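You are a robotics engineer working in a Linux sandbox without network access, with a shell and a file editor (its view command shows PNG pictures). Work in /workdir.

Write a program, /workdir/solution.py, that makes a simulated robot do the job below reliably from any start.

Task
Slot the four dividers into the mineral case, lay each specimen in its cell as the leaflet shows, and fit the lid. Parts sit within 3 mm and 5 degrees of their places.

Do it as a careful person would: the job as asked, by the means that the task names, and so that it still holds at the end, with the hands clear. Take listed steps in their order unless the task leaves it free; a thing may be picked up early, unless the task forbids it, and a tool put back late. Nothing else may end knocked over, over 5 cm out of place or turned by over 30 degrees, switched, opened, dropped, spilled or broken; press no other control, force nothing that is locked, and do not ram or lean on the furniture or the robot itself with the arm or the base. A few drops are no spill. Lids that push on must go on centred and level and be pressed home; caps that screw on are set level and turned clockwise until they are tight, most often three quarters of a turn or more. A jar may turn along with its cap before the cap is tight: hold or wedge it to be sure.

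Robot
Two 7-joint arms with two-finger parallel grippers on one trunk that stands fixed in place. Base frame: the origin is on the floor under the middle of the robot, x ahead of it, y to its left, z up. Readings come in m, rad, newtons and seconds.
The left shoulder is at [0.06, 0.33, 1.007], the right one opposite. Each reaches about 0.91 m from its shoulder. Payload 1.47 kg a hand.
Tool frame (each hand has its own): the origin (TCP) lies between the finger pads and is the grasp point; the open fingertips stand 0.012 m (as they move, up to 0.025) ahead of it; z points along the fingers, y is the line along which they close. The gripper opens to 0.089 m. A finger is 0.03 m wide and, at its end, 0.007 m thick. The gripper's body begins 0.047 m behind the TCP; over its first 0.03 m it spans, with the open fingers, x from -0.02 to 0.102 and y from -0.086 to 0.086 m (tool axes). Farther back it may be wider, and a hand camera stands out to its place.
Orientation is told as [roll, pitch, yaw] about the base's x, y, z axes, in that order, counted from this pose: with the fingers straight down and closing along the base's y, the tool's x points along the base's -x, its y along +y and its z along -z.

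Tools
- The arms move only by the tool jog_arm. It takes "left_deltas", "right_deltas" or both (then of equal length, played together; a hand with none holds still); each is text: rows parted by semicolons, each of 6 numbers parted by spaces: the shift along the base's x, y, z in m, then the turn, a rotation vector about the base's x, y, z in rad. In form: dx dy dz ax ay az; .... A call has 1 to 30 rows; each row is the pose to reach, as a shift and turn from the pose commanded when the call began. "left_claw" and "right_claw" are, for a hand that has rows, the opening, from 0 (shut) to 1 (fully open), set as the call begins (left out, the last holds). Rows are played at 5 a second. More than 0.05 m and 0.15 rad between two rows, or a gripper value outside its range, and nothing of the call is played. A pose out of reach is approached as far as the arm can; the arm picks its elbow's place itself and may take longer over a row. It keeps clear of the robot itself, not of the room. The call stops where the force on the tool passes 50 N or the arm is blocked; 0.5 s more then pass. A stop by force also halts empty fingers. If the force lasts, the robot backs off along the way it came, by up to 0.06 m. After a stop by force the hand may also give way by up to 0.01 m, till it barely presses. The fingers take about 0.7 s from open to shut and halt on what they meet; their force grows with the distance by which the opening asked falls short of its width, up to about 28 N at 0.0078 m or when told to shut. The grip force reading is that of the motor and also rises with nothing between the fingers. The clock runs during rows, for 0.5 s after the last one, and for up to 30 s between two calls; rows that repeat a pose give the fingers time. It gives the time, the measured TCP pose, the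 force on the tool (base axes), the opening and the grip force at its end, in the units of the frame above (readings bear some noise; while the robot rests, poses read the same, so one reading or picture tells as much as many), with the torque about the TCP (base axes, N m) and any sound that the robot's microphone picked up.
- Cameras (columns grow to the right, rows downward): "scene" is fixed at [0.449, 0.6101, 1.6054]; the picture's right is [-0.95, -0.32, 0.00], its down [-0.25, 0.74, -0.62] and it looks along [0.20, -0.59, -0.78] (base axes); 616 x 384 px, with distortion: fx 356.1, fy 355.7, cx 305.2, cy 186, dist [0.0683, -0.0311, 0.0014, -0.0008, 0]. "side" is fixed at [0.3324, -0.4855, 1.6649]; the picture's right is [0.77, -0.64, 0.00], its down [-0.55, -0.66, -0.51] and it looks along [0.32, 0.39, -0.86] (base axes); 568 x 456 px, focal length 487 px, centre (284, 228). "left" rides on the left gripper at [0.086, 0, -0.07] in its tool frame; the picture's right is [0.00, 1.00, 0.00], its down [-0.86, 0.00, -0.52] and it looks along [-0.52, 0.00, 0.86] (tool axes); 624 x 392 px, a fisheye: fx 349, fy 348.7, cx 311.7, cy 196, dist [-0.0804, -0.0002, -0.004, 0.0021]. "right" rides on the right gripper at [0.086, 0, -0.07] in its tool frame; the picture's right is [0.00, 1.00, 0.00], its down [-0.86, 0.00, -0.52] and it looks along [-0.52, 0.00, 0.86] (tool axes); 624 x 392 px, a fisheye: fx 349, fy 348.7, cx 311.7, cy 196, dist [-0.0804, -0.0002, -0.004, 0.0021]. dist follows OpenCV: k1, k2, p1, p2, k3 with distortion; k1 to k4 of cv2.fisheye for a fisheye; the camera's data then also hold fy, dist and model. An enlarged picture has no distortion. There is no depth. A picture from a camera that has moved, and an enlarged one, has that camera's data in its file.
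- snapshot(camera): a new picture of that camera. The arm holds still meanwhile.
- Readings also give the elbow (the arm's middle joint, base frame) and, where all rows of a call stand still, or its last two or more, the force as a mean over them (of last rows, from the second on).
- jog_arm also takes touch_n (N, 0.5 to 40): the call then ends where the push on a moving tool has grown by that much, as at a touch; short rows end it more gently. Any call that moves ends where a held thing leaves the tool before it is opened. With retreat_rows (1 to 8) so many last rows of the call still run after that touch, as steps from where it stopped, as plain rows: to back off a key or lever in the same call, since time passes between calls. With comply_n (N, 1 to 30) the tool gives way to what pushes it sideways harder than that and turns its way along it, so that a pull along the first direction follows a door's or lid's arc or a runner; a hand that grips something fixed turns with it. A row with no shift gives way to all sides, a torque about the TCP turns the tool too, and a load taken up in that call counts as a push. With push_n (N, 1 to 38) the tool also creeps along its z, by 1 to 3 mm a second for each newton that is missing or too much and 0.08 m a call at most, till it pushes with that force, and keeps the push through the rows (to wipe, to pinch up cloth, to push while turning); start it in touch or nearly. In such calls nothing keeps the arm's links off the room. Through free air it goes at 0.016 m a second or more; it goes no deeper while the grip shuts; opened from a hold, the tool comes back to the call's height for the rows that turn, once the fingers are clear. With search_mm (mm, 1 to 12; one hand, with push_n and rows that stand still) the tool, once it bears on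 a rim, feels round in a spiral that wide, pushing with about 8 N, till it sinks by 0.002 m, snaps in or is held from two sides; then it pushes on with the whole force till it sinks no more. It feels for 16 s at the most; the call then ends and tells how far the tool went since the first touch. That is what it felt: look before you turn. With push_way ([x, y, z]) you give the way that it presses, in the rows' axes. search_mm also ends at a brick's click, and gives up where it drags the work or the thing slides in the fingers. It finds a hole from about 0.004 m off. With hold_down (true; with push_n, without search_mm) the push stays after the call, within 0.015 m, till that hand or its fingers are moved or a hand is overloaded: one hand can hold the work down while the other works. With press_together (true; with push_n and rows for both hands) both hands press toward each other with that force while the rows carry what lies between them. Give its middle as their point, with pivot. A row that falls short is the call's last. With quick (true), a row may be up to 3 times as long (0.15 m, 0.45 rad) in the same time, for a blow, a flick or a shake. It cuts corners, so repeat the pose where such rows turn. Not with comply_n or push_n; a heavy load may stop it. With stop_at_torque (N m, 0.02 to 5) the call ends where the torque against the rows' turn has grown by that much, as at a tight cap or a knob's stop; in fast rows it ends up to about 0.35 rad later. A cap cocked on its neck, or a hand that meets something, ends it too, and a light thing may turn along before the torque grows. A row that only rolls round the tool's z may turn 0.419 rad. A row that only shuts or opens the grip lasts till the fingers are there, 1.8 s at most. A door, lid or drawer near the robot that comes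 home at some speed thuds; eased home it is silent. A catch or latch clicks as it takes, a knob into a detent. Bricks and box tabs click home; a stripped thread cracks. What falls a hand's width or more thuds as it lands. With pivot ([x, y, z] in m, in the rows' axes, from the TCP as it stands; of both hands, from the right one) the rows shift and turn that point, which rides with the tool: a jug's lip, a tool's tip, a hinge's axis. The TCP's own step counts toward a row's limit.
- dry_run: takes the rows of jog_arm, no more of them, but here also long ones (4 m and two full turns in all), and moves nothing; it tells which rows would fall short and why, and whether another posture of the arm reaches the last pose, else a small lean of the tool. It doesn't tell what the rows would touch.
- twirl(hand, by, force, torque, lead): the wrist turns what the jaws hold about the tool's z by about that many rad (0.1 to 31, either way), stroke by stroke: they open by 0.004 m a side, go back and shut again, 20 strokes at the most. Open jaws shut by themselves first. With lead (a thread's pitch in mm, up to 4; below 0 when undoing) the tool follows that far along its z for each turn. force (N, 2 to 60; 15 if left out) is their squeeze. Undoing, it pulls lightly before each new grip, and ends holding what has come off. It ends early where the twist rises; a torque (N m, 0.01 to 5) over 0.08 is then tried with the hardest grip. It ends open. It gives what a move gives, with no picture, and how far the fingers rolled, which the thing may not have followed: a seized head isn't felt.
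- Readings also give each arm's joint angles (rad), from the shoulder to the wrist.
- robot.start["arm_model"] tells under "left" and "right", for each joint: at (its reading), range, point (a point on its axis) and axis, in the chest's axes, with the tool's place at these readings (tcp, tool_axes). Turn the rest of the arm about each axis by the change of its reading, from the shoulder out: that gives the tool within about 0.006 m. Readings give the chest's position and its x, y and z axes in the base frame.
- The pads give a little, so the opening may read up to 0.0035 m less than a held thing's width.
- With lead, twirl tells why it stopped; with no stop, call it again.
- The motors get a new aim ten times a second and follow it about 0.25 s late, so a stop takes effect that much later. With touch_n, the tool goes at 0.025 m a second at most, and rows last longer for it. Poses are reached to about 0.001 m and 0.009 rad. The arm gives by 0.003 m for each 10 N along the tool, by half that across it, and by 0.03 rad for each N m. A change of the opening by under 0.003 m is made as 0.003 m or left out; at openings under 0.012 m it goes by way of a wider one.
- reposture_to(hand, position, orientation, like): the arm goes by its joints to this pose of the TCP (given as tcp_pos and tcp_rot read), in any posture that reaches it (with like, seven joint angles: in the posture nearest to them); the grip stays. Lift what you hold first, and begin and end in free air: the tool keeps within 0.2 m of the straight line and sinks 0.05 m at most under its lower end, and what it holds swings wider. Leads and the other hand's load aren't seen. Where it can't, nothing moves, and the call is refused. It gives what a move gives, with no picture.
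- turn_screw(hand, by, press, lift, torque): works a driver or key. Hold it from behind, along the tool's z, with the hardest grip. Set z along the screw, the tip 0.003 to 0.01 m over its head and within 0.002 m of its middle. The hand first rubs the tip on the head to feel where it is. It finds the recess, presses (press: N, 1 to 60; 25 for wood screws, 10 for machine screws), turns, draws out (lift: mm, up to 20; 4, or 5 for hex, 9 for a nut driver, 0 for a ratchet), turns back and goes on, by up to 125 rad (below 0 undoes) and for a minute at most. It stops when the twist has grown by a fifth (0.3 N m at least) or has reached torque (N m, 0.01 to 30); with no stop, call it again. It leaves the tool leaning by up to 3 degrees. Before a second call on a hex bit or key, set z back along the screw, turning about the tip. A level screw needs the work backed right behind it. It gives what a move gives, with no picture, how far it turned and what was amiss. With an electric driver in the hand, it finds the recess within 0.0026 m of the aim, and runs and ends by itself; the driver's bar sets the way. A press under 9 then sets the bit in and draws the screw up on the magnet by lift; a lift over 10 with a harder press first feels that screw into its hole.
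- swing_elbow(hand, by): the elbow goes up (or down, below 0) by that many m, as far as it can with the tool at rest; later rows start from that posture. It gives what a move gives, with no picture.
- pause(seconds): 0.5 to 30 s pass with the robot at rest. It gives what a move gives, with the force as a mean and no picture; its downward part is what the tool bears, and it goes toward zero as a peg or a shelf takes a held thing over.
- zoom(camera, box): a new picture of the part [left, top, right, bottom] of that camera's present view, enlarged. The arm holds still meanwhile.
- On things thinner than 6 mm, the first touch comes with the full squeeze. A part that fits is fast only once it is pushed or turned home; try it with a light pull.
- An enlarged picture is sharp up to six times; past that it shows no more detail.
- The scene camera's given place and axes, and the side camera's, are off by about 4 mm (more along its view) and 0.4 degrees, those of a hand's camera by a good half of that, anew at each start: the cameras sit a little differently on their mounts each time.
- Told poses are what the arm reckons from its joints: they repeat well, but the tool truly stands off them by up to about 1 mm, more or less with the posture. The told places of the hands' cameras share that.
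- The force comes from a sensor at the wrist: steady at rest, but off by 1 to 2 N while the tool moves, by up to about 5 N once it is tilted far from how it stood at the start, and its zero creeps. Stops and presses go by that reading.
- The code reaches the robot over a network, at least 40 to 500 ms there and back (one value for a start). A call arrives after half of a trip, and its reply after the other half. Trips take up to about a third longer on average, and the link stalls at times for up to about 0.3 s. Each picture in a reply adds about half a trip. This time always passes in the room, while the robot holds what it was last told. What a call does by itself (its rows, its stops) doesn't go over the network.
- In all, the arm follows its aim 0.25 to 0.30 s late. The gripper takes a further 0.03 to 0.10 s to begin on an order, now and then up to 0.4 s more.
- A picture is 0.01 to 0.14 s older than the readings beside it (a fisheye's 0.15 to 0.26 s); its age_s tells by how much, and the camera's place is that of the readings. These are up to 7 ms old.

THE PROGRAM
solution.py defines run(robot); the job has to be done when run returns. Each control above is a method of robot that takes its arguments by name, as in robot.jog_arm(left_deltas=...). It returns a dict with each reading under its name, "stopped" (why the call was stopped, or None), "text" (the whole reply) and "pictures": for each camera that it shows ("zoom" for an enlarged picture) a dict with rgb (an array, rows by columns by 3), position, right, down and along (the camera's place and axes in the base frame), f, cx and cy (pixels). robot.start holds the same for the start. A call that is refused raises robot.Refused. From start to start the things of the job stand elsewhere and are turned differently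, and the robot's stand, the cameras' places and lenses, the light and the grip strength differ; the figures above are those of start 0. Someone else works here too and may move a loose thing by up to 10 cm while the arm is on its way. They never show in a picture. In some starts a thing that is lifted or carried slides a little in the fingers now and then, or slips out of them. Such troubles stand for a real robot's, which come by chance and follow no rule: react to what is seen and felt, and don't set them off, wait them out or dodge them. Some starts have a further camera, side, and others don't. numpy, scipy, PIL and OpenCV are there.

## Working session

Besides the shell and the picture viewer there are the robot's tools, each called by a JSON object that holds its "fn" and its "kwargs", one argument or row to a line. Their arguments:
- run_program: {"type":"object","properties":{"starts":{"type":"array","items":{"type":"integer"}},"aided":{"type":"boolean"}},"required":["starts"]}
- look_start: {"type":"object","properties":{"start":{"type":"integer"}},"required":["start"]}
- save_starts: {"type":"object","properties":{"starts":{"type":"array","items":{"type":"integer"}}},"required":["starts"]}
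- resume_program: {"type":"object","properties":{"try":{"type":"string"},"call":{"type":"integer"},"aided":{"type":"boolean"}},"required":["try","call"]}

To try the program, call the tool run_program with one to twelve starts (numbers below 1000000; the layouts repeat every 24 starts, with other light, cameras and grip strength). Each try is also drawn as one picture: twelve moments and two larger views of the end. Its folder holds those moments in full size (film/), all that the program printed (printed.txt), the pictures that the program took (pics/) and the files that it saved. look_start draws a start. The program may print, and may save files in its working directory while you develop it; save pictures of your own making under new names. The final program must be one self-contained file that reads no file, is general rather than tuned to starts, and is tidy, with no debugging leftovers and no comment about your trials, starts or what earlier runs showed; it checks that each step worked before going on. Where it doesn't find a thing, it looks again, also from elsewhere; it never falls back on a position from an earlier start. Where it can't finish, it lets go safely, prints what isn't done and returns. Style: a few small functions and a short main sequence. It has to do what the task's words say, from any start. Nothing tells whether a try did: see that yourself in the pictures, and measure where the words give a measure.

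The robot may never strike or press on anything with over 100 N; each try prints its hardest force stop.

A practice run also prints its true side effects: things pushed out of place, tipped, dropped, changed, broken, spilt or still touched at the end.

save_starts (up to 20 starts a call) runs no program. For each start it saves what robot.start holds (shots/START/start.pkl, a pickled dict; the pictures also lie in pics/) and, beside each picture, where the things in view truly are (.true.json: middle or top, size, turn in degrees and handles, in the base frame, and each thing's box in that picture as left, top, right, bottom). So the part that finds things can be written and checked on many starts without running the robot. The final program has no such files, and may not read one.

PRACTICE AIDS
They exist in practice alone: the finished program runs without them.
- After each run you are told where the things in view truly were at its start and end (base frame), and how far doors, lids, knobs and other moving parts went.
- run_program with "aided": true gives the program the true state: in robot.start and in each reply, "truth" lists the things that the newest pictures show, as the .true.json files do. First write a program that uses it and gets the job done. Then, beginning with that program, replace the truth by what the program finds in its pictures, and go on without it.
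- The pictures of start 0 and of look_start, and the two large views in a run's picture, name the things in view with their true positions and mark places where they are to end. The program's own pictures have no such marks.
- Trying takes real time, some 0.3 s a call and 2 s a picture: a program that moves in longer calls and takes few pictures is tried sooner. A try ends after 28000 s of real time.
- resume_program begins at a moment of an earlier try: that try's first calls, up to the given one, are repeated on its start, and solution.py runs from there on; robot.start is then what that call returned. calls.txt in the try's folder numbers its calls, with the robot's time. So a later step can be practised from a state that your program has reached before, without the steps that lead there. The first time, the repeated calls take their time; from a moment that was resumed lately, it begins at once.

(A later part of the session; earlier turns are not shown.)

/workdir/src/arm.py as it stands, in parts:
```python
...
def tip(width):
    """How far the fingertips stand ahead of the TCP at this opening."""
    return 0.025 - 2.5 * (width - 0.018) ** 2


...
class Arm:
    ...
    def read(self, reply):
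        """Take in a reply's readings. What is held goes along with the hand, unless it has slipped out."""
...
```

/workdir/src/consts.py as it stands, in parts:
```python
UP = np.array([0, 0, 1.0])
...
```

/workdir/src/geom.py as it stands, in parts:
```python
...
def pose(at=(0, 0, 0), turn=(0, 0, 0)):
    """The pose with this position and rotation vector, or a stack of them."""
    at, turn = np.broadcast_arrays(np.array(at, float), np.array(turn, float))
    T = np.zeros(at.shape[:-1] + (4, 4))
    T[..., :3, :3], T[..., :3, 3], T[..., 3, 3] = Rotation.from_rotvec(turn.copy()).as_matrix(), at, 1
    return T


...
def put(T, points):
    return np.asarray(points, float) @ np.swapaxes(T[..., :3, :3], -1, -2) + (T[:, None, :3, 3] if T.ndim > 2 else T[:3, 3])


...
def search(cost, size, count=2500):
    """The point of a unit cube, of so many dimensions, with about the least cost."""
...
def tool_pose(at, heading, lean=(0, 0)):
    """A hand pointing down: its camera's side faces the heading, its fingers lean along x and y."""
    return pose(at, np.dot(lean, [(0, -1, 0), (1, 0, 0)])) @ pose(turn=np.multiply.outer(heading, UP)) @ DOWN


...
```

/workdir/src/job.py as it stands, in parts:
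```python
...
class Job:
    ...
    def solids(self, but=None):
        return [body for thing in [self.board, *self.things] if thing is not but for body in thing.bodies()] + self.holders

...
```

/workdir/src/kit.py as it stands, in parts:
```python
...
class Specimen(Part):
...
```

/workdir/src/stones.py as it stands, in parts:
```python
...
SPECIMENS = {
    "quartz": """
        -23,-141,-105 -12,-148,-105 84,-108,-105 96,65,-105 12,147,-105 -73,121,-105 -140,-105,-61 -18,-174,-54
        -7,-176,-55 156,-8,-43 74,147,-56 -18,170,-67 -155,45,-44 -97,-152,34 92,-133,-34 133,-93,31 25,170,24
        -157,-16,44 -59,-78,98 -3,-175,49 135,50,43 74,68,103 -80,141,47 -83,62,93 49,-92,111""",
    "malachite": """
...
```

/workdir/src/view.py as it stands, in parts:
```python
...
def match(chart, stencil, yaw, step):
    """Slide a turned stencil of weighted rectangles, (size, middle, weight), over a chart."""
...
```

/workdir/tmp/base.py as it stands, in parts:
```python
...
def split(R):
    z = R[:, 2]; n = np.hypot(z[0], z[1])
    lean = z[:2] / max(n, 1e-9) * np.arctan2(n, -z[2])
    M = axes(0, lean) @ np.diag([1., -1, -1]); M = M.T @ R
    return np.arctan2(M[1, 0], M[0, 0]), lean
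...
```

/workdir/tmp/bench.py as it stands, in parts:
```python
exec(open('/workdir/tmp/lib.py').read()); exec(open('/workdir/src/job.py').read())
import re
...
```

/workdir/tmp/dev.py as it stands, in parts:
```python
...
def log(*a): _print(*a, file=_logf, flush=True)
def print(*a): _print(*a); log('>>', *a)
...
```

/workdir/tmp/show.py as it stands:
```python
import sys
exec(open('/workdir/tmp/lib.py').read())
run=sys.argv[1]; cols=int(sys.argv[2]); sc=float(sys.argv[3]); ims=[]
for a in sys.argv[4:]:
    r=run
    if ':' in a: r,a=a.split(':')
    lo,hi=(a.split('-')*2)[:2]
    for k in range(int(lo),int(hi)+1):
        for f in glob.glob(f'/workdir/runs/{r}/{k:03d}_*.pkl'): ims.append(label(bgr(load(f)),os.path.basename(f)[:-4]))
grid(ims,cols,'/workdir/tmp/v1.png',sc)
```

```bash
cd /workdir && cat > tmp/g1.py <<'EOF'
exec(open('/workdir/tmp/lib.py').read())
import re
num=r'[-+]?\d+\.?\d*(?:e[-+]?\d+)?'
def arr(s): return np.array(re.findall(num,s),float)
for f in sorted(glob.glob('/workdir/runs/01[4-9]*/log.txt')+glob.glob('/workdir/runs/02*/log.txt')):
    L=open(f).read().split('\n')
    for i,l in enumerate(L):
        m=re.match(r'TAKE (\w+) (True|False) width (\S+) \((\S+)\)',l)
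        if not m or m[1] not in SPECIMENS: continue
        j=i
        while not L[j].startswith('  refine '+m[1]) and not L[j].startswith('ROUTE'): j-=1
        if L[j].startswith('ROUTE'): continue
        r=re.match(r'  refine \w+ (\[.*?\]) yaw (\S+) tilt (\S+)',L[j])
        if float(r[3])>3: continue
        S=pose(arr(r[1])/1e3,np.radians(float(r[2]))*UP)
        cl=[x for x in L[j:i] if "_claw': 0.0}" in x or re.search(r" w \S+ 2\d\.\d q",x)]
        if not cl: print(f,l,'noclose'); continue
        c=re.match(r'\s+c\d+ t\d+ (\w) \d+ (\[.*?\]) (\[.*?\]) err (\[.*?\]) (\[.*?\]) F (\[.*?\]) w (\S+)',cl[0])
        a=arr(c[3]); T=tool_pose(arr(c[2]),a[0],a[1:])
        P=put(inv(T)@S,Specimen(m[1],(0,0)).solids[0]); w=float(m[4])/1e3
        out=[]
        for s in(-1,1):
            k=np.argsort(-s*P[:,1])[:2]
            out.append(' '.join('(x%5.1f b%5.1f d%.1f)'%(P[q,0]*1e3,(tip(w)-P[q,2])*1e3,abs(P[q,1]-P[k[0],1])*1e3) for q in k))
        sg=[x for x in L[i:i+16] if x.startswith('  best '+m[1])]
        print(f[14:24],m[1][:5],m[2][0],'w %.1f/%.1f'%(float(c[7])*1e3,w*1e3),'dz %4.1f F %4.1f'%(arr(c[4])[2],arr(c[6])[2]),'roll %.2f'%T[2,1],'|',out[0],'|',out[1], sg[0].split(' d ')[1].split(']')[1] if sg and m[2]=='True' else '')
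EOF
python3 tmp/g1.py | sort -k2,2 -s
```

```text
/workdir/runs/014_start0/log.txt TAKE obsidian False width 88.9 (36.8) (13s) noclose
/workdir/runs/014_start0/log.txt TAKE obsidian False width 88.9 (36.9) (13s) noclose
/workdir/runs/014_start0/log.txt TAKE obsidian False width 88.9 (36.9) (12s) noclose
/workdir/runs/014_start0/log.txt TAKE obsidian False width 88.9 (36.9) (14s) noclose
/workdir/runs/014_start0/log.txt TAKE obsidian False width 88.9 (36.8) (15s) noclose
/workdir/runs/014_start0/log.txt TAKE obsidian False width 88.9 (36.4) (14s) noclose
/workdir/runs/014_start0/log.txt TAKE obsidian False width 88.9 (36.8) (13s) noclose
/workdir/runs/014_start0/log.txt TAKE obsidian False width 88.9 (36.8) (13s) noclose
/workdir/runs/014_start0/log.txt TAKE obsidian False width 88.9 (37.0) (13s) noclose
/workdir/runs/014_start0/log.txt TAKE obsidian False width 88.9 (37.0) (15s) noclose
/workdir/runs/014_start0/log.txt TAKE rhodonite False width 58.8 (34.6) (0s) noclose
/workdir/runs/014_start0/log.txt TAKE rhodonite False width 58.0 (34.6) (0s) noclose
014_start0 ameth T w 27.6/28.1 dz  0.0 F  0.4 roll -0.06 | (x -1.2 b  8.7 d0.0) (x  1.5 b -1.7 d0.5) | (x -5.3 b  8.1 d0.0) (x  2.7 b  0.1 d0.1) 
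014_start3 ameth T w 28.1/28.1 dz -0.1 F  1.2 roll 0.07 | (x  3.8 b  9.3 d0.0) (x -4.3 b  1.5 d0.1) | (x  0.1 b  9.7 d0.0) (x -2.8 b -0.6 d0.5) 
015_start0 ameth T w 35.1/35.5 dz  0.2 F  0.2 roll -0.04 | (x -2.1 b  9.7 d0.0) (x  7.4 b  8.4 d1.1) | (x -3.2 b 10.9 d0.0) (x  8.6 b  9.7 d0.7)  [0.2 0.  0. 
015_start0 ameth T w 34.8/35.1 dz  0.3 F  0.4 roll 0.02 | (x  7.5 b  6.4 d0.0) (x  8.4 b -3.6 d2.2) | (x  4.3 b  5.1 d0.0) (x -9.0 b  7.1 d2.6)  [-0.1  1.1 -0.3
017_start2 ameth T w 35.2/35.6 dz  0.4 F -0.1 roll 0.00 | (x -4.3 b  7.6 d0.0) (x -5.7 b -0.9 d0.4) | (x  1.6 b  9.0 d0.0) (x -2.5 b -1.6 d1.1)  [0.9 1.9 0.6
017_start6 ameth T w 35.2/35.2 dz -0.1 F  0.3 roll -0.01 | (x  6.4 b  4.3 d0.0) (x  7.5 b -5.7 d2.4) | (x  4.7 b  4.0 d0.0) (x -8.6 b  5.9 d2.1)  [-0.3 -0.5 -0.5
015_start0 calci T w 34.1/34.3 dz  0.1 F  0.5 roll 0.09 | (x -8.7 b  6.9 d0.0) (x -9.0 b  7.2 d0.3) | (x -2.0 b  5.9 d0.0) (x -5.8 b -1.6 d1.0)  [-1.2  2.1 -1.7
017_start2 calci T w 31.7/31.7 dz  0.1 F -0.2 roll 0.06 | (x  3.6 b  1.8 d0.0) (x 10.5 b  8.9 d0.9) | (x  5.5 b  5.5 d0.0) (x -6.6 b -1.8 d0.3)  [-0.3  0.5 -0.4
017_start6 calci T w 31.3/31.4 dz  0.3 F  0.1 roll -0.02 | (x  3.7 b  2.3 d0.0) (x 10.9 b  9.3 d0.6) | (x  4.9 b  8.4 d0.0) (x -7.6 b  1.5 d0.1)  [0.4 0.6 0. 
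014_start0 jaspe T w 33.5/33.9 dz  0.2 F  0.3 roll -0.00 | (x  0.2 b  7.6 d0.0) (x  0.7 b  7.9 d0.5) | (x  0.2 b  8.5 d0.0) (x -4.2 b -2.6 d2.7) 
014_start3 jaspe T w 32.8/33.0 dz  0.3 F  1.6 roll -0.16 | (x -2.2 b  3.2 d0.0) (x  7.6 b  5.0 d0.0) | (x  2.7 b 11.4 d0.0) (x 11.8 b  0.7 d0.7) 
014_start3 jaspe T w 33.2/33.1 dz  0.6 F  1.7 roll -0.13 | (x  0.7 b  2.0 d0.0) (x 10.7 b  3.1 d0.0) | (x  6.4 b  9.0 d0.0) (x 14.7 b -2.4 d1.1) 
014_start3 jaspe T w 32.8/32.8 dz  0.1 F  1.3 roll 0.01 | (x  1.5 b  7.7 d0.0) (x  1.9 b -1.5 d0.0) | (x -3.6 b  8.2 d0.0) (x  5.6 b -2.5 d0.0) 
015_start0 jaspe T w 33.5/33.9 dz -0.1 F  0.2 roll -0.03 | (x -0.6 b  9.2 d0.0) (x  3.5 b -2.0 d2.9) | (x -0.0 b  9.3 d0.0) (x -1.2 b  8.3 d0.4)  [ 0.1 -0.5  0.2
015_start0 jaspe T w 32.8/33.0 dz -0.2 F -0.3 roll -0.04 | (x  5.6 b  9.3 d0.0) (x -4.7 b -0.4 d0.2) | (x -1.2 b  1.3 d0.0) (x  0.1 b 10.4 d0.3)  [-1.5  0.2 -1.7
017_start2 jaspe T w 32.8/32.8 dz  0.5 F  0.4 roll 0.06 | (x  1.8 b -1.2 d0.0) (x  0.2 b  7.8 d0.4) | (x -5.9 b  6.0 d0.0) (x  4.7 b -3.4 d0.2)  [ 0.4  0.7 -0.6
017_start6 jaspe T w 33.7/33.9 dz -0.1 F -0.2 roll -0.02 | (x -0.5 b  8.0 d0.0) (x  3.2 b -3.4 d2.9) | (x  0.3 b  8.0 d0.0) (x -1.0 b  7.0 d0.4)  [-0.6 -0.6  0.2
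017_start6 jaspe T w 33.7/33.6 dz -0.0 F  0.2 roll -0.05 | (x -3.9 b  4.9 d0.0) (x  6.1 b  4.2 d0.0) | (x  2.7 b  7.8 d0.0) (x  8.8 b -4.7 d2.2)  [ 0.6 -0.1 -0.4
014_start0 malac T w 34.8/34.9 dz  0.5 F  2.8 roll -0.04 | (x  1.8 b  3.8 d0.0) (x  1.5 b  2.2 d0.1) | (x  4.2 b  5.2 d0.0) (x  2.2 b -4.1 d0.2) 
014_start3 malac T w 34.8/34.8 dz  0.1 F  0.9 roll 0.05 | (x -3.9 b  8.1 d0.0) (x -4.0 b  9.7 d0.1) | (x  0.1 b  8.7 d0.0) (x  0.4 b -0.7 d1.0) 
014_start3 malac T w 35.2/35.0 dz  0.1 F  0.9 roll 0.01 | (x -1.2 b  3.5 d0.0) (x -1.2 b  5.1 d0.0) | (x -1.2 b  5.2 d0.0) (x -1.7 b -4.3 d0.7) 
015_start0 malac T w 34.8/34.9 dz -0.1 F  0.4 roll 0.05 | (x  0.5 b  1.5 d0.0) (x  0.8 b  3.0 d0.1) | (x -2.7 b  2.4 d0.0) (x -4.5 b -6.9 d1.1)  [-0.4  0.1 -0.4
017_start2 malac F w 27.9/34.8 dz  6.4 F  6.4 roll 0.17 | (x -1.7 b  6.5 d0.0) (x -1.8 b  8.1 d0.3) | (x -0.9 b  2.5 d0.0) (x -0.6 b -6.7 d2.3) 
017_start2 malac F w 26.8/34.8 dz  6.5 F  6.6 roll 0.19 | (x -1.1 b  5.5 d0.0) (x -1.2 b  7.1 d0.3) | (x -0.9 b  1.1 d0.0) (x -0.7 b -8.1 d2.4) 
017_start2 malac F w 27.5/34.8 dz  6.8 F  6.8 roll -0.16 | (x  0.4 b  2.0 d0.0) (x  0.2 b -7.3 d2.1) | (x  1.5 b  5.6 d0.0) (x  1.6 b  7.2 d0.3) 
017_start2 malac T w 27.5/27.8 dz -0.0 F  0.1 roll 0.06 | (x  5.5 b 11.7 d0.0) (x -8.8 b  1.8 d0.3) | (x -0.5 b  7.3 d0.0) (x -2.8 b  0.4 d0.6)  [ 0.2 -0.2 -0.1
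017_start2 malac F w 27.3/34.7 dz  6.4 F  6.9 roll 0.20 | (x -2.0 b  6.6 d0.0) (x  7.9 b -7.2 d0.3) | (x -0.9 b  1.5 d0.0) (x -1.3 b -7.7 d2.5) 
017_start2 malac T w 34.3/34.8 dz  0.4 F  2.5 roll 0.16 | (x  0.2 b  7.2 d0.0) (x  0.1 b  8.8 d0.3) | (x -1.8 b  3.7 d0.0) (x -1.6 b -5.6 d2.1)  [ 0.5  0.6 -0.4
017_start5 malac T w 34.9/35.0 dz -0.0 F -0.8 roll 0.03 | (x -0.6 b  6.6 d0.0) (x -0.5 b  8.2 d0.0) | (x  0.7 b  7.6 d0.0) (x -0.3 b -1.9 d0.9)  [ 0.3 -0.4  1.5
017_start5 malac T w 34.4/34.6 dz  0.3 F -0.7 roll -0.02 | (x -4.6 b  9.6 d0.0) (x  9.0 b  7.6 d0.0) | (x  0.2 b 10.7 d0.0) (x -0.5 b  1.2 d0.4)  [ 0.2 -0.5  0.4
017_start5 malac F w 27.5/34.4 dz  6.5 F  5.1 roll -0.25 | (x  1.6 b  1.3 d0.0) (x  2.0 b -7.7 d3.0) | (x -0.2 b  8.0 d0.0) (x -0.3 b  9.6 d0.4) 
017_start5 malac T w 34.4/34.9 dz  0.2 F -0.3 roll 0.16 | (x -1.4 b  5.8 d0.0) (x -0.9 b  7.3 d0.3) | (x -3.4 b  2.7 d0.0) (x -6.8 b -5.9 d2.1)  [ 3.1 52.4 47. 
017_start6 malac F w 27.2/34.9 dz  7.1 F  8.4 roll 0.14 | (x -1.9 b  4.7 d0.0) (x -1.4 b  6.2 d0.2) | (x -3.0 b  2.0 d0.0) (x -6.1 b -6.8 d2.0) 
017_start6 malac T w 34.8/34.9 dz  0.4 F -0.3 roll 0.05 | (x -0.5 b  1.3 d0.0) (x  0.1 b  2.8 d0.1) | (x -3.6 b  3.0 d0.0) (x -7.2 b -5.7 d1.1)  [ 0.7 -0.2 -3.5
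015_start0 obsid T w 34.1/34.7 dz -0.0 F  0.3 roll -0.01 | (x  7.9 b  1.6 d0.0) (x  6.0 b 11.2 d1.8) | (x  7.8 b  8.5 d0.0) (x -6.8 b  2.9 d0.4)  [-3.5 -3.5  2.1
015_start0 obsid T w 34.3/34.6 dz  0.5 F  0.5 roll -0.00 | (x  8.9 b  2.4 d0.0) (x  6.9 b 11.9 d1.7) | (x  5.0 b  8.9 d0.0) (x  5.5 b  9.6 d0.6)  [ 0.6  0.7 -0. 
015_start0 obsid T w 34.3/34.8 dz  0.3 F  0.3 roll -0.01 | (x -5.7 b  8.9 d0.0) (x -6.2 b  9.6 d0.6) | (x -8.5 b  2.7 d0.0) (x -6.6 b 12.3 d1.9)  [-0.7 -1.8 -0.1
017_start2 obsid T w 34.8/35.0 dz -0.0 F  0.6 roll 0.08 | (x  9.1 b  2.0 d0.0) (x  6.8 b 11.3 d2.5) | (x  5.6 b  5.5 d0.0) (x  6.1 b  6.2 d0.5)  [ 0.8 -0.8  0.6
017_start6 obsid T w 34.3/34.7 dz  0.2 F -0.2 roll 0.05 | (x  9.4 b  2.3 d0.0) (x  7.3 b 11.8 d2.2) | (x  4.8 b  6.9 d0.0) (x  5.4 b  7.7 d0.5)  [-0.9 -1.2  0.3
014_start0 quart T w 34.1/34.4 dz  0.1 F  0.7 roll 0.02 | (x -5.4 b  8.8 d0.0) (x-12.4 b -1.0 d0.8) | (x -4.0 b  7.1 d0.0) (x -8.3 b -1.5 d0.4) 
015_start0 quart T w 31.7/31.9 dz -0.1 F  0.7 roll 0.06 | (x  3.4 b 11.0 d0.0) (x  9.2 b -1.0 d0.2) | (x  2.5 b  1.1 d0.0) (x  8.7 b  7.2 d0.8)  [-0.3  1.3 -1.2
017_start2 quart T w 32.8/33.2 dz  0.2 F -0.4 roll 0.16 | (x -3.0 b  9.3 d0.0) (x  3.9 b  0.2 d0.2) | (x  4.0 b  3.5 d0.0) (x -0.7 b -4.9 d0.7)  [0.2 0.1 0.6
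017_start5 quart T w 33.6/33.7 dz -0.1 F -0.9 roll -0.11 | (x -4.1 b  3.7 d0.0) (x  0.0 b -5.0 d0.4) | (x  2.2 b  7.7 d0.0) (x -5.2 b -1.0 d0.8)  [-0.2 -0.5  0.2
017_start6 quart T w 32.8/33.2 dz  0.1 F  0.5 roll 0.14 | (x -3.3 b  9.5 d0.0) (x  3.4 b  0.2 d0.3) | (x  4.3 b  4.3 d0.0) (x -0.6 b -4.1 d0.4)  [-0.1 -1.5  0.9
014_start0 rhodo T w 34.1/34.6 dz  0.2 F  0.9 roll -0.05 | (x -7.4 b -1.8 d0.0) (x -2.8 b  9.0 d0.3) | (x -4.3 b  1.6 d0.0) (x  7.1 b 10.9 d1.9) 
014_start0 rhodo T w 34.3/34.6 dz -0.4 F  0.5 roll 0.05 | (x  3.3 b  2.0 d0.0) (x -8.1 b 11.3 d2.0) | (x  6.7 b -1.4 d0.0) (x  2.2 b  9.4 d0.3) 
014_start0 rhodo T w 34.3/34.6 dz  0.2 F  0.6 roll 0.04 | (x  2.5 b  1.2 d0.0) (x -8.4 b 11.1 d1.9) | (x  5.7 b -2.1 d0.0) (x  1.7 b  8.9 d0.4) 
014_start0 rhodo T w 34.3/34.6 dz  0.1 F  0.0 roll -0.03 | (x -6.9 b -0.9 d0.0) (x -2.3 b  9.9 d0.6) | (x -3.7 b  1.8 d0.0) (x  7.8 b 11.1 d1.7) 
014_start0 rhodo T w 34.3/34.7 dz -0.2 F  0.0 roll 0.01 | (x  2.6 b  2.5 d0.0) (x -8.9 b 11.8 d1.5) | (x  5.5 b  0.3 d0.0) (x  0.9 b 11.1 d0.7) 
014_start0 rhodo T w 34.3/34.6 dz  0.2 F  0.0 roll 0.03 | (x  3.6 b  3.1 d0.0) (x -7.7 b 12.5 d1.9) | (x  7.3 b  0.4 d0.0) (x  2.8 b 11.2 d0.5) 
014_start0 rhodo T w 34.3/34.6 dz -0.2 F  0.5 roll 0.04 | (x  5.4 b  2.0 d0.0) (x -6.3 b 11.0 d2.1) | (x  9.2 b -1.0 d0.0) (x  4.3 b  9.7 d0.3) 
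017_start2 rhodo T w 34.1/34.3 dz  0.0 F  0.2 roll -0.13 | (x  0.5 b -4.0 d0.0) (x  4.5 b  7.0 d0.0) | (x -1.1 b  2.3 d0.0) (x 10.1 b 12.0 d1.2) 
017_start2 rhodo T w 29.9/30.2 dz  0.0 F  0.4 roll -0.04 | (x -1.4 b  8.8 d0.0) (x -7.7 b  1.0 d0.2) | (x -3.8 b 11.2 d0.0) (x  0.5 b  2.0 d0.2)  [-0.4  0.2  0. 
017_start2 rhodo T w 34.1/34.2 dz -0.2 F  0.4 roll 0.15 | (x  2.0 b  2.1 d0.0) (x -9.3 b 11.7 d1.1) | (x -4.6 b  6.3 d0.0) (x -0.5 b -4.7 d0.0)  [-0.   0.8 -0.4
017_start6 rhodo T w 34.0/34.4 dz  0.1 F  0.2 roll 0.13 | (x  0.4 b  1.2 d0.0) (x-10.2 b 11.5 d1.5) | (x -3.9 b  6.4 d0.0) (x -0.5 b -4.8 d0.1)  [ 0.2 -0.1 -0.1
014_start0 sodal T w 29.9/31.6 dz  1.1 F  2.1 roll -0.21 | (x -9.3 b  0.3 d0.0) (x-23.2 b  5.2 d3.5) | (x -4.8 b -2.5 d0.0) (x -3.5 b  6.4 d0.3) 
014_start3 sodal T w 32.0/32.4 dz -0.1 F  1.8 roll 0.02 | (x  0.9 b  5.4 d0.0) (x -2.6 b -4.1 d1.1) | (x -0.1 b  5.7 d0.0) (x  0.7 b -3.2 d1.5) 
015_start0 sodal T w 33.5/33.8 dz -0.2 F  0.5 roll 0.09 | (x -0.9 b  6.9 d0.0) (x -0.9 b -2.2 d0.1) | (x  2.2 b  3.9 d0.0) (x  8.5 b -4.4 d1.0)  [ 0.2  1.3 -0.7
017_start2 sodal T w 31.9/32.3 dz  0.3 F  0.6 roll 0.04 | (x  1.7 b  8.0 d0.0) (x -0.2 b -0.7 d1.1) | (x  2.3 b  5.8 d0.0) (x  4.5 b -4.0 d1.8)  [-0.1 -0.9  0.2
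017_start2 sodal T w 33.2/33.6 dz  0.4 F  0.0 roll -0.14 | (x -2.0 b  3.7 d0.0) (x -6.4 b -5.7 d1.8) | (x  4.4 b  0.3 d0.0) (x  2.5 b  9.1 d0.3)  [1.  0.2 0.7
017_start2 sodal T w 33.2/33.8 dz  0.1 F  0.2 roll -0.03 | (x -2.9 b  8.6 d0.0) (x -7.3 b -0.8 d0.7) | (x  1.0 b 10.4 d0.0) (x  2.9 b  1.7 d0.6) 
017_start2 sodal T w 33.7/33.6 dz  0.1 F -0.1 roll -0.12 | (x -2.3 b  4.6 d0.0) (x -6.7 b -4.8 d1.5) | (x  3.2 b  0.5 d0.0) (x  1.4 b  9.3 d0.2)  [0.6 0.6 0.2
017_start2 sodal T w 32.8/33.4 dz  0.5 F  0.2 roll 0.00 | (x -4.6 b  7.1 d0.0) (x -9.4 b -2.2 d0.7) | (x  2.0 b  7.4 d0.0) (x  3.4 b -1.4 d1.1) 
017_start2 sodal T w 33.7/33.8 dz -0.0 F  0.0 roll -0.02 | (x -2.1 b  8.2 d0.0) (x -6.9 b -1.1 d0.5) | (x  1.5 b  9.6 d0.0) (x  3.0 b  0.7 d0.7)  [ 1.   0.4 -0.2
017_start6 sodal T w 32.0/32.3 dz  0.1 F  0.1 roll -0.03 | (x -1.4 b  8.1 d0.0) (x -2.9 b -0.6 d1.6) | (x -3.1 b  8.4 d0.0) (x -0.3 b -1.4 d0.9)  [ 0.2 -1.4 -0.2
017_start6 sodal T w 33.2/33.7 dz  0.0 F  0.2 roll -0.08 | (x -1.9 b  6.6 d0.0) (x -7.5 b -2.3 d1.1) | (x  1.8 b  9.5 d0.0) (x  2.6 b  0.5 d0.2)  [-0.5  0.6  0.8
014_start3 sulph T w 29.6/29.7 dz  0.1 F  0.2 roll 0.02 | (x  2.5 b  8.5 d0.0) (x -7.7 b  0.9 d0.6) | (x  1.9 b  9.3 d0.0) (x -6.9 b -1.7 d0.7) 
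015_start0 sulph T w 34.1/34.4 dz  0.2 F  0.2 roll 0.01 | (x -1.0 b  7.2 d0.0) (x 10.0 b  0.7 d0.2) | (x  1.2 b  1.1 d0.0) (x -1.1 b  9.0 d0.3)  [-0.2 -0.4  0. 
017_start2 sulph T w 34.3/34.6 dz  0.4 F  0.6 roll -0.02 | (x -2.3 b  9.9 d0.0) (x -2.9 b  1.7 d0.1) | (x  2.3 b 11.0 d0.0) (x  8.1 b -0.2 d1.1)  [ 0.4 -0.1 -0. 
017_start6 sulph T w 33.7/34.1 dz  0.2 F  2.4 roll -0.08 | (x -1.5 b  8.2 d0.0) (x -2.3 b  0.0 d0.7) | (x  5.4 b 11.4 d0.0) (x 10.8 b -0.0 d0.7)  [-0.3  0.7  0.2
```

```bash
cd /workdir && awk '/ROUTE sulphur left/{p=1} /INSTALL sulphur/{p=0} p' runs/017_start2/log.txt | grep -v 'look\|  best' | cut -c1-200 | sed 's/ q \[.*\]//' | head -48; grep -A3 'SIGHT rhodonite False' -B6 runs/017_start2/log.txt | cut -c1-200
```

```text
ROUTE sulphur left seat cost 3.9 w 34.6+18.7 take [-0.56 -0.    0.02] hold [-0.54 -0.    0.02] (3s)
   c554 t1812 r 26 [ 0.48 -0.71  1.03] [-0.7  0.   0. ] err [-0.2 -0.4 -0.4] [ 1. -3.  0.] F [0.4, -1.0, -0.1] w 0.0884 0.0   
   c557 t1823 l 35 [ 0.5522 -0.1149  0.8281] [-0.56 -0.    0.02] err [0.3 0.1 0. ] [ 3.  2. -0.] F [-0.6, 0.0, 0.5] w 0.0537 0.1   
  refine sulphur [ 553.8 -114.2  759. ] yaw -1.1 tilt 0.2 support 0.83 d [ 0.5  0.  -0.8] [ 0.   0.  -0.6] (0s)
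   c559 t1825 l 2 [ 0.5527 -0.1147  0.8173] [-0.57 -0.    0.02] err [-0.4 -0.2 -0.4] [-2. -3. -3.] F [-1.1, 0.2, 0.2] w 0.0537 0.0   
   c560 t1829 l 15 [ 0.5526 -0.1139  0.7773] [-0.57 -0.    0.02] err [ 0.2 -0.4  0.3] [-1. -3. -4.] F [-0.9, 0.1, 0.3] w 0.0537 0.1 {'touch_n': 3.0}  
  feel 3N left 0.6 (0s)
   c561 t1830 l 2 [ 0.5526 -0.114   0.7774] [-0.57 -0.    0.02] err [ 0.2 -0.3  0.4] [-1. -2. -3.] F [-0.9, 0.2, 0.6] w 0.0343 27.9   
TAKE sulphur True width 34.3 (34.6) (0s)
  aim off [-0.5 -0.1 -0. ] gap 0.3 (1s)
   c562 t1835 l 18 [0.6761 0.0579 0.8323] [-0.54  0.    0.02] err [ 0.1  0.2 -0.1] [-3.  4. -0.] F [-1.0, -0.1, 0.0] w 0.0343 27.6   
  refine case [675.4  57.  747.5] yaw 0.7 tilt 0.0 support 0.66 d [ 0.9 -0.8 -0.5] [-0. -0. -0.] (0s)
SIGHT sulphur True [676.6  58.7 811.9] yaw 0.7 tilt 0.2 TRUE [0.677, 0.058, 0.813] yaw 2.0 tilt 0 (0s)
  aim off [-0.5  0.  -0. ] gap -0.5 (1s)
   c566 t1839 l 2 [0.6778 0.0566 0.8222] [-0.54  0.    0.01] err [ 0.1 -0.   0.2] [-2.  3. -3.] F [-0.9, -0.2, 0.1] w 0.0343 28.2   
   c567 t1843 l 32 [0.6778 0.0566 0.7846] [-0.54  0.    0.01] err [-0.2 -0.4 17.3] [-2.  3. -3.] F [-0.9, 0.0, -0.1] w 0.0343 28.2 {'touch_n': 2.0} SHORT ["stopp
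  feel 2N left 17.3 (0s)
  aim off [-0.4 -0.1 -0. ] gap 0.3 (1s)
   c568 t1846 l 4 [0.6771 0.0572 0.8341] [-0.54  0.    0.01] err [ 0.  -0.1  0.4] [ 1.  2. -3.] F [-1.0, 0.1, -0.1] w 0.0343 28.0   
  refine case [675.5  56.9 747.5] yaw 0.6 tilt 0.0 support 0.69 d [ 0.1 -0.1 -0.5] [ 0. -0. -0.] (0s)
SIGHT sulphur True [677.4  57.6 814. ] yaw 0.8 tilt 0.5 TRUE [0.678, 0.057, 0.815] yaw 2.0 tilt 0 (0s)
  aim off [-0.5 -0.  -0. ] gap -0.5 (1s)
   c572 t1849 l 2 [0.6779 0.0564 0.8221] [-0.54  0.    0.01] err [-0.3  0.1 -0.2] [ 1.  5. -1.] F [-0.6, -0.2, 0.3] w 0.0343 27.9   
   c573 t1853 l 32 [0.6779 0.0564 0.7846] [-0.54  0.    0.01] err [ 0.1  0.3 16.9] [ 2.  6. -1.] F [-1.5, 0.1, 0.1] w 0.0343 28.0 {'touch_n': 2.0} SHORT ["stoppe
  feel 2N left 16.9 (0s)
  aim off [-0.5  0.  -0. ] gap -0.4 (1s)
   c574 t1856 l 4 [0.6777 0.0566 0.8341] [-0.54  0.01  0.01] err [-0.5 -0.6  0.6] [ 2. -3. -1.] F [-0.7, -0.1, -0.2] w 0.0343 28.5   
  refine case [675.4  57.  747.5] yaw 0.6 tilt 0.0 support 0.68 d [-0.1  0.1 -0.5] [ 0. -0.  0.] (0s)
SIGHT sulphur True [677.8  57.  814.1] yaw 1.2 tilt 0.3 TRUE [0.678, 0.056, 0.815] yaw 2.0 tilt 0 (0s)
  aim off [-0.6 -0.1  0. ] gap -0.6 (1s)
   c578 t1859 l 2 [0.6776 0.0564 0.8222] [-0.54  0.01  0.01] err [-0.5  0.2 -0.5] [2. 2. 5.] F [-0.7, 0.0, -0.1] w 0.0343 27.6   
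   c579 t1864 l 32 [0.6776 0.0564 0.7846] [-0.54  0.01  0.01] err [-0.1  0.2 13.2] [2. 2. 6.] F [-1.2, 0.2, -0.1] w 0.0343 27.8 {'touch_n': 2.0} SHORT ["stopped 
  feel 2N left 13.2 (0s)
  aim off [-0.6  0.   0. ] gap -0.7 (1s)
   c580 t1866 l 5 [0.6776 0.0565 0.8341] [-0.54  0.01  0.01] err [-0.  -0.3  0.7] [ 0. -2. -2.] F [-0.7, 0.1, 0.1] w 0.0343 28.0   
  refine case [675.4  57.1 747.5] yaw 0.6 tilt 0.0 support 0.69 d [ 0.   0.1 -0.5] [ 0.  -0.  -0.1] (0s)
SIGHT sulphur True [678.3  56.7 814.2] yaw 0.8 tilt 0.3 TRUE [0.679, 0.056, 0.815] yaw 1.0 tilt 1 (0s)
  aim off [-0.6  0.1  0. ] gap -0.6 (1s)
   c584 t1870 l 2 [0.6775 0.0567 0.8221] [-0.55  0.01  0.01] err [ 0.6 -0.2 -0. ] [-5. -3. -1.] F [-0.7, 0.1, 0.4] w 0.0343 27.9   
   c585 t1874 l 32 [0.6775 0.0567 0.7846] [-0.55  0.01  0.01] err [-0.   0.2 16.8] [-5. -3. -1.] F [-1.3, -0.2, 0.2] w 0.0343 27.8 {'touch_n': 2.0} SHORT ["stopp
  feel 2N left 16.8 (0s)
  aim off [-0.5 -0.  -0. ] gap -0.7 (1s)
   c586 t1877 l 4 [0.6776 0.0566 0.8342] [-0.54  0.01  0.01] err [ 0.  -0.1  0.2] [-3. -2. -2.] F [-0.8, -0.2, 0.0] w 0.0343 27.6   
  refine case [675.5  57.  747.5] yaw 0.6 tilt 0.0 support 0.72 d [ 0.1 -0.1 -0.5] [ 0. -0.  0.] (0s)
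SIGHT sulphur True [678.5  56.9 814.3] yaw 0.7 tilt 0.2 TRUE [0.679, 0.056, 0.815] yaw 2.0 tilt 1 (0s)
  aim off [-0.5  0.1  0. ] gap -0.6 (1s)
   c590 t1880 l 2 [0.6777 0.0568 0.8221] [-0.54  0.01  0.01] err [0.  1.  0.6] [-2. -4. -3.] F [-0.8, -0.1, -0.2] w 0.0343 27.6   
   c591 t1884 l 32 [0.6777 0.0568 0.7845] [-0.54  0.01  0.01] err [ 0.  -0.5 17. ] [-1. -2. -3.] F [-2.2, 0.3, 0.1] w 0.0343 28.0 {'touch_n': 2.0} SHORT ["stoppe
TAKE rhodonite True width 34.1 (34.3) (0s)
  aim off [-0.1 -0.1  0. ] gap 0.2 (1s)
   c842 t2679 r 58 [0.6142 0.1246 0.8323] [-0.62  0.05  0.12] err [ 0.   0.1 -0.2] [-2.  0. -1.] F [0.9, -0.7, 0.0] w 0.0341 28.3 q [ 0.7  1.  -0.1  1.   0.2  1.1  1.2]   
   c843 look 274 sight
   c844 look 275 sight
  refine case [675.4  57.9 748.1] yaw 0.8 tilt 0.0 support 0.38 d [-0.4 -0.1  0.1] [-0.  0. -0.] (0s)
SIGHT rhodonite False [617.7 125.  813.3] yaw 0.7 tilt 0.3 TRUE [0.618, 0.125, 0.813] yaw 0.0 tilt 0 (0s)
  aim off [-0. -0. -0.] gap 2.3 (0s)
   c846 t2693 r 55 [ 0.7195 -0.288   0.8323] [ 1.65 -0.12 -0.04] err [ 0.   0.1 -0.1] [-1.  0.  1.] F [0.3, -1.3, -0.5] w 0.0341 27.9 q [-0.   1.   0.2  1.  -0.2  1.3 -1.5]   
   c847 t2694 r 2 [ 0.7195 -0.288   0.8203] [ 1.65 -0.12 -0.04] err [-0.3 -0.5  0.2] [-1.  0.  1.] F [0.2, -1.1, -0.5] w 0.0341 28.0 q [-0.   1.   0.2  1.  -0.2  1.3 -1.5]   
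```

```bash
cd /workdir && awk '/INSTALL quartz/{p=1} p' runs/017_start5/log.txt | grep -v '^   c.* look\|^   c.*[^]]  *$' | cut -c1-230 | sed 's/ q \[[^]]*\]//; s/ ([0-9]*s)//' | head -120
```

```text
INSTALL quartz True call 295 t 856
  best malachite [ 724.4 -278.7  759.3] yaw 114.0 tilt 0.5 support 0.77 d [-1.6  1.3  0.8] [  0.3  -0.6 114. ]
  best malachite [ 724.4 -278.7  759.3] yaw 114.0 tilt 0.5 support 0.77 d [ 0.  0. -0.] [-0. -0.  0.]
MEASURE malachite True [ 724.4 -278.7  759.3] yaw 114.0 tilt 0.5 TRUE [0.724, -0.279, 0.759] yaw 114.0 tilt 0 
ROUTE malachite right REST [ 0.614 -0.213  0.759] cost 0.3 w 35.0+23.8 take [ 2.52 -0.05  0.07] hold [0.54 0.08 0.02]
  refine malachite [ 724.5 -279.   759.6] yaw 114.4 tilt 0.6 support 0.78 d [ 0.1 -0.3  0.3] [0.  0.1 0.3]
  feel 3N left 0.4
TAKE malachite True width 34.9 (35.0)
  aim off [0.1 0.  0. ] gap 5.7
   c312 t925 r 38 [ 0.6102 -0.2159  0.7768] [0.54 0.08 0.02] err [0.7 0.4 3.4] [-2.  1.  3.] F [-0.3, 0.7, -0.7] w 0.0349 27.3 {'touch_n': 2.0} SHORT ["stopped in row 7 (right hand): the forc
  feel 2N left 3.5
CARRY malachite off [-124.6 -267.6   -7.8] mm [-0.2  0.1  0. ] deg
  best malachite [ 615.5 -212.2  759.5] yaw 1.7 tilt 0.3 support 0.75 d [0.3 0.5 0.3] [ 0.3 -0.4  1.5]
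  best malachite [ 615.5 -212.2  759.5] yaw 1.7 tilt 0.3 support 0.74 d [0. 0. 0.] [-0. -0.  0.]
MEASURE malachite True [ 615.5 -212.2  759.5] yaw 1.7 tilt 0.3 TRUE [0.616, -0.213, 0.759] yaw 2.0 tilt 0 
ROUTE malachite right REST [ 0.614 -0.213  0.759] cost 0.2 w 34.6+24.0 take [0.46 0.02 0.04] hold [0.43 0.02 0.03]
  refine malachite [ 615.1 -212.2  759.3] yaw 1.7 tilt 0.4 support 0.84 d [-0.4 -0.1 -0.2] [-0.  -0.1 -0. ]
  feel 3N left 0.7
TAKE malachite True width 34.4 (34.6)
  aim off [ 0. -0. -0.] gap 4.5
   c332 t992 r 38 [ 0.6133 -0.2151  0.7749] [0.43 0.02 0.03] err [-0.  -0.2  3.7] [-1.  1.  4.] F [-0.5, 0.4, -0.3] w 0.0344 27.7 {'touch_n': 2.0} SHORT ["stopped in row 6 (right hand): the f
  feel 2N left 3.7
CARRY malachite off [-125.4 -268.2   -7.5] mm [-0.2  0.1  0.2] deg
  best malachite [ 614.  -213.2  759.6] yaw 0.8 tilt 0.4 support 0.74 d [-0.5  0.1  0.1] [ 0.2 -0.5  0.4]
  best malachite [ 614.  -213.2  759.6] yaw 0.8 tilt 0.4 support 0.74 d [ 0. -0.  0.] [ 0. -0.  0.]
MEASURE malachite True [ 614.  -213.2  759.6] yaw 0.8 tilt 0.4 TRUE [0.614, -0.214, 0.759] yaw 1.0 tilt 0 
ROUTE malachite left seat cost 5.7 w 34.4+10.8 take [-2.51  0.17 -0.19] hold [-2.52  0.16 -0.19]
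  refine malachite [ 614.3 -213.3  759.7] yaw 0.8 tilt 0.3 support 0.80 d [ 0.3 -0.1  0.1] [-0.1  0.1 -0. ]
  feel 3N left 0.3
TAKE malachite False width 44.7 (34.4)
CARRY malachite off [-125.6 -268.2   -7.3] mm [-0.  -0.3  0.6] deg
  best malachite [ 631.  -239.1  759.4] yaw 85.4 tilt 0.6 support 0.79 d [ 16.7 -25.8  -0.3] [-0.1 -0.3 84.7]
  best malachite [ 631.  -239.1  759.4] yaw 85.4 tilt 0.6 support 0.78 d [-0.  0.  0.] [-0. -0.  0.]
MEASURE malachite True [ 631.  -239.1  759.4] yaw 85.4 tilt 0.6 TRUE [0.631, -0.239, 0.759] yaw 85.0 tilt 0 
ROUTE malachite right seat cost 5.9 w 34.9+19.0 take [ 2.11 -0.04  0.39] hold [0.62 0.37 0.08]
  refine malachite [ 630.4 -239.6  759.2] yaw 85.5 tilt 0.5 support 0.86 d [-0.6 -0.5 -0.2] [-0.   0.1  0.1]
  feel 3N left 0.2
TAKE malachite True width 34.4 (34.9)
  aim off [ 0.1 -0.   0. ] gap -0.6
   c368 t1136 r 47 [0.7305 0.0528 0.8369] [0.62 0.37 0.07] err [-12.9 -38.8   0.1] [-24.  34. 187.] F [-0.4, 0.2, -0.1] w 0.0 22.6  SHORT ['stopped in row 7 (right hand): the held thing left 
CARRY malachite off [-14.3 -37.9  46.3] mm [-1.5  2.  10.5] deg
  best malachite [724.7   5.8 779.3] yaw 62.3 tilt 51.8 support 0.73 d [  0.  -11.7 -34. ] [ 3.1 52.4 47. ]
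  best malachite [724.8   5.7 779.5] yaw 62.3 tilt 51.6 support 0.75 d [ 0.  -0.1  0.2] [-0.1 -0.1  0.1]
  refine case [676.   55.8 748.2] yaw 0.2 tilt 0.0 support 0.78 d [0.1 0.7 0.2] [ 0.  0. -0.]
MEASURE malachite True [724.8   5.7 779.5] yaw 62.3 tilt 51.6 TRUE [0.725, 0.006, 0.778] yaw 50.0 tilt 52 off [-14.3 -50.3  12.5] mm [ 5.8 53.8 57.7] deg
ROUTE malachite left REST [ 0.614 -0.213  0.759] cost 6.8 w 28.1+20.8 take [ 0.03  0.13 -0.44] hold [-0.19  0.9  -0.14]
  refine malachite [725.    6.3 779.2] yaw 61.9 tilt 51.6 support 0.76 d [ 0.2  0.6 -0.3] [-0.3 -0.2 -0.2]
  feel 3N left 0.7
TAKE malachite False width 48.7 (28.1)
CARRY malachite off [-14.1 -49.7  12.2] mm [ 5.6 53.7 57.4] deg
  best malachite [724.7   5.7 778.9] yaw 61.2 tilt 56.4 support 0.31 d [-0.3 -0.6 -0.3] [-8.7  0.6  3. ]
  best malachite [724.4   5.5 779.1] yaw 59.3 tilt 58.3 support 0.29 d [-0.3 -0.2  0.2] [-4.1 -0.5  0.1]
MEASURE malachite False [725.    6.3 779.2] yaw 61.9 tilt 51.6 TRUE [0.725, 0.002, 0.772] yaw 55.0 tilt 47 off [-14.1 -49.7  12.2] mm [ 5.6 53.7 57.4] deg
SWEEP
  best malachite [ 874.8 -401.6  760.6] yaw -2.8 tilt 4.5 support 0.06 d [0.8 0.4 2.1] [ 1.1 -4.4 -2.8]
  best malachite [ 875.6 -401.6  762.3] yaw -4.8 tilt 12.9 support 0.10 d [0.9 0.  1.7] [ 2.2 -8.1 -2. ]
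MEASURE malachite False [ 874.  -402.   758.5] yaw 0.0 tilt 0.0 TRUE [0.725, 0.002, 0.772] yaw 55.0 tilt 47 
  best malachite [ 871.8 -263.8  760.3] yaw -0.2 tilt 4.4 support 0.06 d [-0.2  0.2  1.8] [ 3.7  2.4 -0.2]
  best malachite [ 871.5 -264.4  764.5] yaw -7.1 tilt 4.1 support 0.06 d [-0.3 -0.6  4.2] [-3.4 -6.2 -7. ]
MEASURE malachite False [ 872.  -264.   758.5] yaw 0.0 tilt 0.0 TRUE [0.725, 0.002, 0.772] yaw 55.0 tilt 47 
SWEEP
  best malachite [ 869.6 -363.9  757.9] yaw 4.0 tilt 1.3 support 0.04 d [-0.4  0.1 -0.6] [-1.1 -0.7  4. ]
  best malachite [ 867.6 -363.4  762.8] yaw 7.7 tilt 1.0 support 0.08 d [-2.   0.5  4.9] [0.4 0.1 3.7]
MEASURE malachite False [ 870.  -364.   758.5] yaw 0.0 tilt 0.0 TRUE [0.725, 0.002, 0.772] yaw 55.0 tilt 47 
  best malachite [ 873.  -396.6  748.1] yaw -99.2 tilt 172.8 support 0.12 d [ -1.    1.4 -10.4] [  78.1 -156.7   -8.4]
  best malachite [ 872.8 -396.5  748.3] yaw -99.2 tilt 171.7 support 0.11 d [-0.1  0.1  0.1] [0.4 1.  0.1]
MEASURE malachite False [ 874.  -398.   758.5] yaw 0.0 tilt 0.0 TRUE [0.725, 0.002, 0.772] yaw 55.0 tilt 47 
SWEEP
  best malachite [ 871.2 -263.6  760. ] yaw 6.4 tilt 4.2 support 0.06 d [-0.8  0.4  1.5] [3.3 2.6 6.4]
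  best malachite [ 870.2 -263.4  762.8] yaw 8.4 tilt 11.0 support 0.08 d [-1.   0.2  2.8] [4.9 4.6 2. ]
MEASURE malachite False [ 872.  -264.   758.5] yaw 0.0 tilt 0.0 TRUE [0.725, 0.002, 0.772] yaw 55.0 tilt 47 
  best malachite [ 875.  -401.7  761. ] yaw -2.8 tilt 6.2 support 0.07 d [1.  0.3 2.5] [ 4.4 -4.4 -2.8]
  best malachite [ 875.2 -401.7  761.8] yaw -3.0 tilt 13.1 support 0.09 d [ 0.2 -0.   0.8] [ 3.4 -6.1 -0.3]
MEASURE malachite False [ 874.  -402.   758.5] yaw 0.0 tilt 0.0 TRUE [0.725, 0.002, 0.772] yaw 55.0 tilt 47 
INSTALL malachite False call 471 t 1427
>> Not done: malachite
```

```bash
cd /workdir && awk '/ROUTE malachite left REST/{p=1} /^SWEEP/{if(p)exit} p' runs/017_start5/log.txt | cut -c1-260 | sed 's/ q \[[^]]*\]//; s/ ([0-9]*s)//'; grep -n 'look' runs/017_start5/log.txt | awk '$2>="c368"' | head -12
```

```text
ROUTE malachite left REST [ 0.614 -0.213  0.759] cost 6.8 w 28.1+20.8 take [ 0.03  0.13 -0.44] hold [-0.19  0.9  -0.14]
   c377 t1173 r 30 [ 0.48 -0.71  1.03] [-0.7  0.   0. ] err [-0.3  0.1 -0.1] [-2. -5. -4.] F [-0.7, 0.4, -0.3] w 0.0888 0.0   
   c378 t1180 l 30 [0.7259 0.0352 0.8414] [ 0.03  0.13 -0.44] err [-0.3  0.4  1.5] [ 0. -3. -3.] F [1.3, -0.3, -1.4] w 0.0487 0.1   
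   c379 look 125 take_malachit
  refine malachite [725.    6.3 779.2] yaw 61.9 tilt 51.6 support 0.76 d [ 0.2  0.6 -0.3] [-0.3 -0.2 -0.2]
   c380 t1182 l 2 [0.7272 0.0318 0.8321] [ 0.02  0.13 -0.45] err [ 0.3 -0.4  0.6] [ 5. -1. -1.] F [1.1, -0.2, -1.4] w 0.0487 0.1   
   c381 t1186 l 15 [0.7321 0.0144 0.7964] [ 0.02  0.13 -0.45] err [0.6 0.1 0.5] [ 5. -1. -1.] F [1.1, -0.2, -1.0] w 0.0487 0.1 {'touch_n': 3.0}  
  feel 3N left 0.7
   c382 t1191 l 2 [0.7323 0.0144 0.7965] [ 0.02  0.13 -0.45] err [ 0.   0.4 -0. ] [ 9. -3. -9.] F [0.5, 0.8, -1.8] w 0.034 27.7   
   c383 t1193 l 2 [0.7323 0.0145 0.7965] [ 0.02  0.13 -0.45] err [-0.1  0.1 -0. ] [-6.  3. -6.] F [1.0, -0.2, -1.3] w 0.0487 0.0   
   c384 t1196 l 10 [0.7262 0.0362 0.8412] [ 0.02  0.13 -0.45] err [ 0.1 -0.4 -0.6] [-4.  2. -5.] F [0.9, -0.4, -1.3] w 0.0487 0.2   
TAKE malachite False width 48.7 (28.1)
CARRY malachite off [-14.1 -49.7  12.2] mm [ 5.6 53.7 57.4] deg
   c385 t1204 l 29 [0.7089 0.009  0.8727] [1.47 0.19 0.11] err [ 0.2  0.2 -0.6] [-4.  0. -2.] F [0.5, 0.1, -0.4] w 0.0888 0.1   
   c386 look 126 meas_malachit
   c388 t1212 l 31 [0.7268 0.0167 0.873 ] [-0.45  0.1  -0.17] err [-0.3  0.2  0.2] [-2. -1.  4.] F [1.0, 0.2, -0.8] w 0.0888 0.0   
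   c389 look 127 meas_malachit
   c390 t1217 l 23 [0.7077 0.012  0.8716] [-1.95  0.13 -0.19] err [-0.2 -0.6 -0.6] [-2.  2. -5.] F [0.7, 0.0, -1.1] w 0.0888 0.0   
   c391 look 128 meas_malachit
  best malachite [724.7   5.7 778.9] yaw 61.2 tilt 56.4 support 0.31 d [-0.3 -0.6 -0.3] [-8.7  0.6  3. ]
  best malachite [724.4   5.5 779.1] yaw 59.3 tilt 58.3 support 0.29 d [-0.3 -0.2  0.2] [-4.1 -0.5  0.1]
MEASURE malachite False [725.    6.3 779.2] yaw 61.9 tilt 51.6 TRUE [0.725, 0.002, 0.772] yaw 55.0 tilt 47 off [-14.1 -49.7  12.2] mm [ 5.6 53.7 57.4] deg
   c392 t1225 l 28 [0.6587 0.0534 0.9987] [-0.48  0.54  0.  ] err [ 0.  -0.4 -0. ] [-2.  2. -2.] F [1.0, 0.3, -0.5] w 0.0888 0.0   
   c393 look 129 sweep
   c394 t1228 l 10 [0.6587 0.2434 0.9987] [-0.48  0.54  0.  ] err [-0.3  0.4 -0.3] [-2.  2. -2.] F [1.2, 0.1, -0.2] w 0.0888 0.1   
   c395 look 130 sweep
   c396 t1231 l 11 [0.6587 0.4434 0.9987] [-0.48  0.54  0.  ] err [ 0.   0.1 -0.1] [-2.  2. -2.] F [1.2, 0.2, -0.2] w 0.0888 0.2   
   c397 look 131 sweep
   c398 t1237 l 24 [0.48 0.71 1.03] [0.7 0.  0. ] err [ 0.2  0.2 -0.3] [ 4. -2. -0.] F [0.5, -0.3, -1.1] w 0.0888 0.0   
   c399 t1243 r 25 [ 0.6591 -0.4434  0.9976] [0.48 0.54 0.  ] err [ 0.1  0.6 -0.4] [ 1. -1. -6.] F [-0.8, 0.4, 0.2] w 0.0888 0.0   
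   c400 look 132 sweep
   c401 t1246 r 11 [ 0.6591 -0.2434  0.9976] [0.48 0.54 0.  ] err [-0.   0.4 -0.1] [ 1. -1. -5.] F [-1.2, 0.6, 0.3] w 0.0888 0.1   
   c402 look 133 sweep
   c403 t1249 r 10 [ 0.6591 -0.0534  0.9976] [0.48 0.54 0.  ] err [-0.3  0.2  0.4] [ 1. -1. -5.] F [-1.1, 0.7, 0.5] w 0.0888 0.0   
   c404 look 134 sweep
3:   c6 look 1 sweep
5:   c8 look 2 sweep
42:   c38 look 15 calib
44:   c40 look 16 calib
52:   c42 look 17 meas_farlongd
54:   c45 look 18 meas_farlongd
56:   c48 look 19 meas_farlongd
62:   c50 look 20 take_farlongd
71:   c55 look 21 sight
72:   c56 look 22 sight
75:   c59 look 23 sight
90:   c68 look 24 meas_farlongd
```

```bash
cd /workdir && python3 tmp/show.py 017_start5 4 0.62 119-128 129 134
```

```text
(no output)
```

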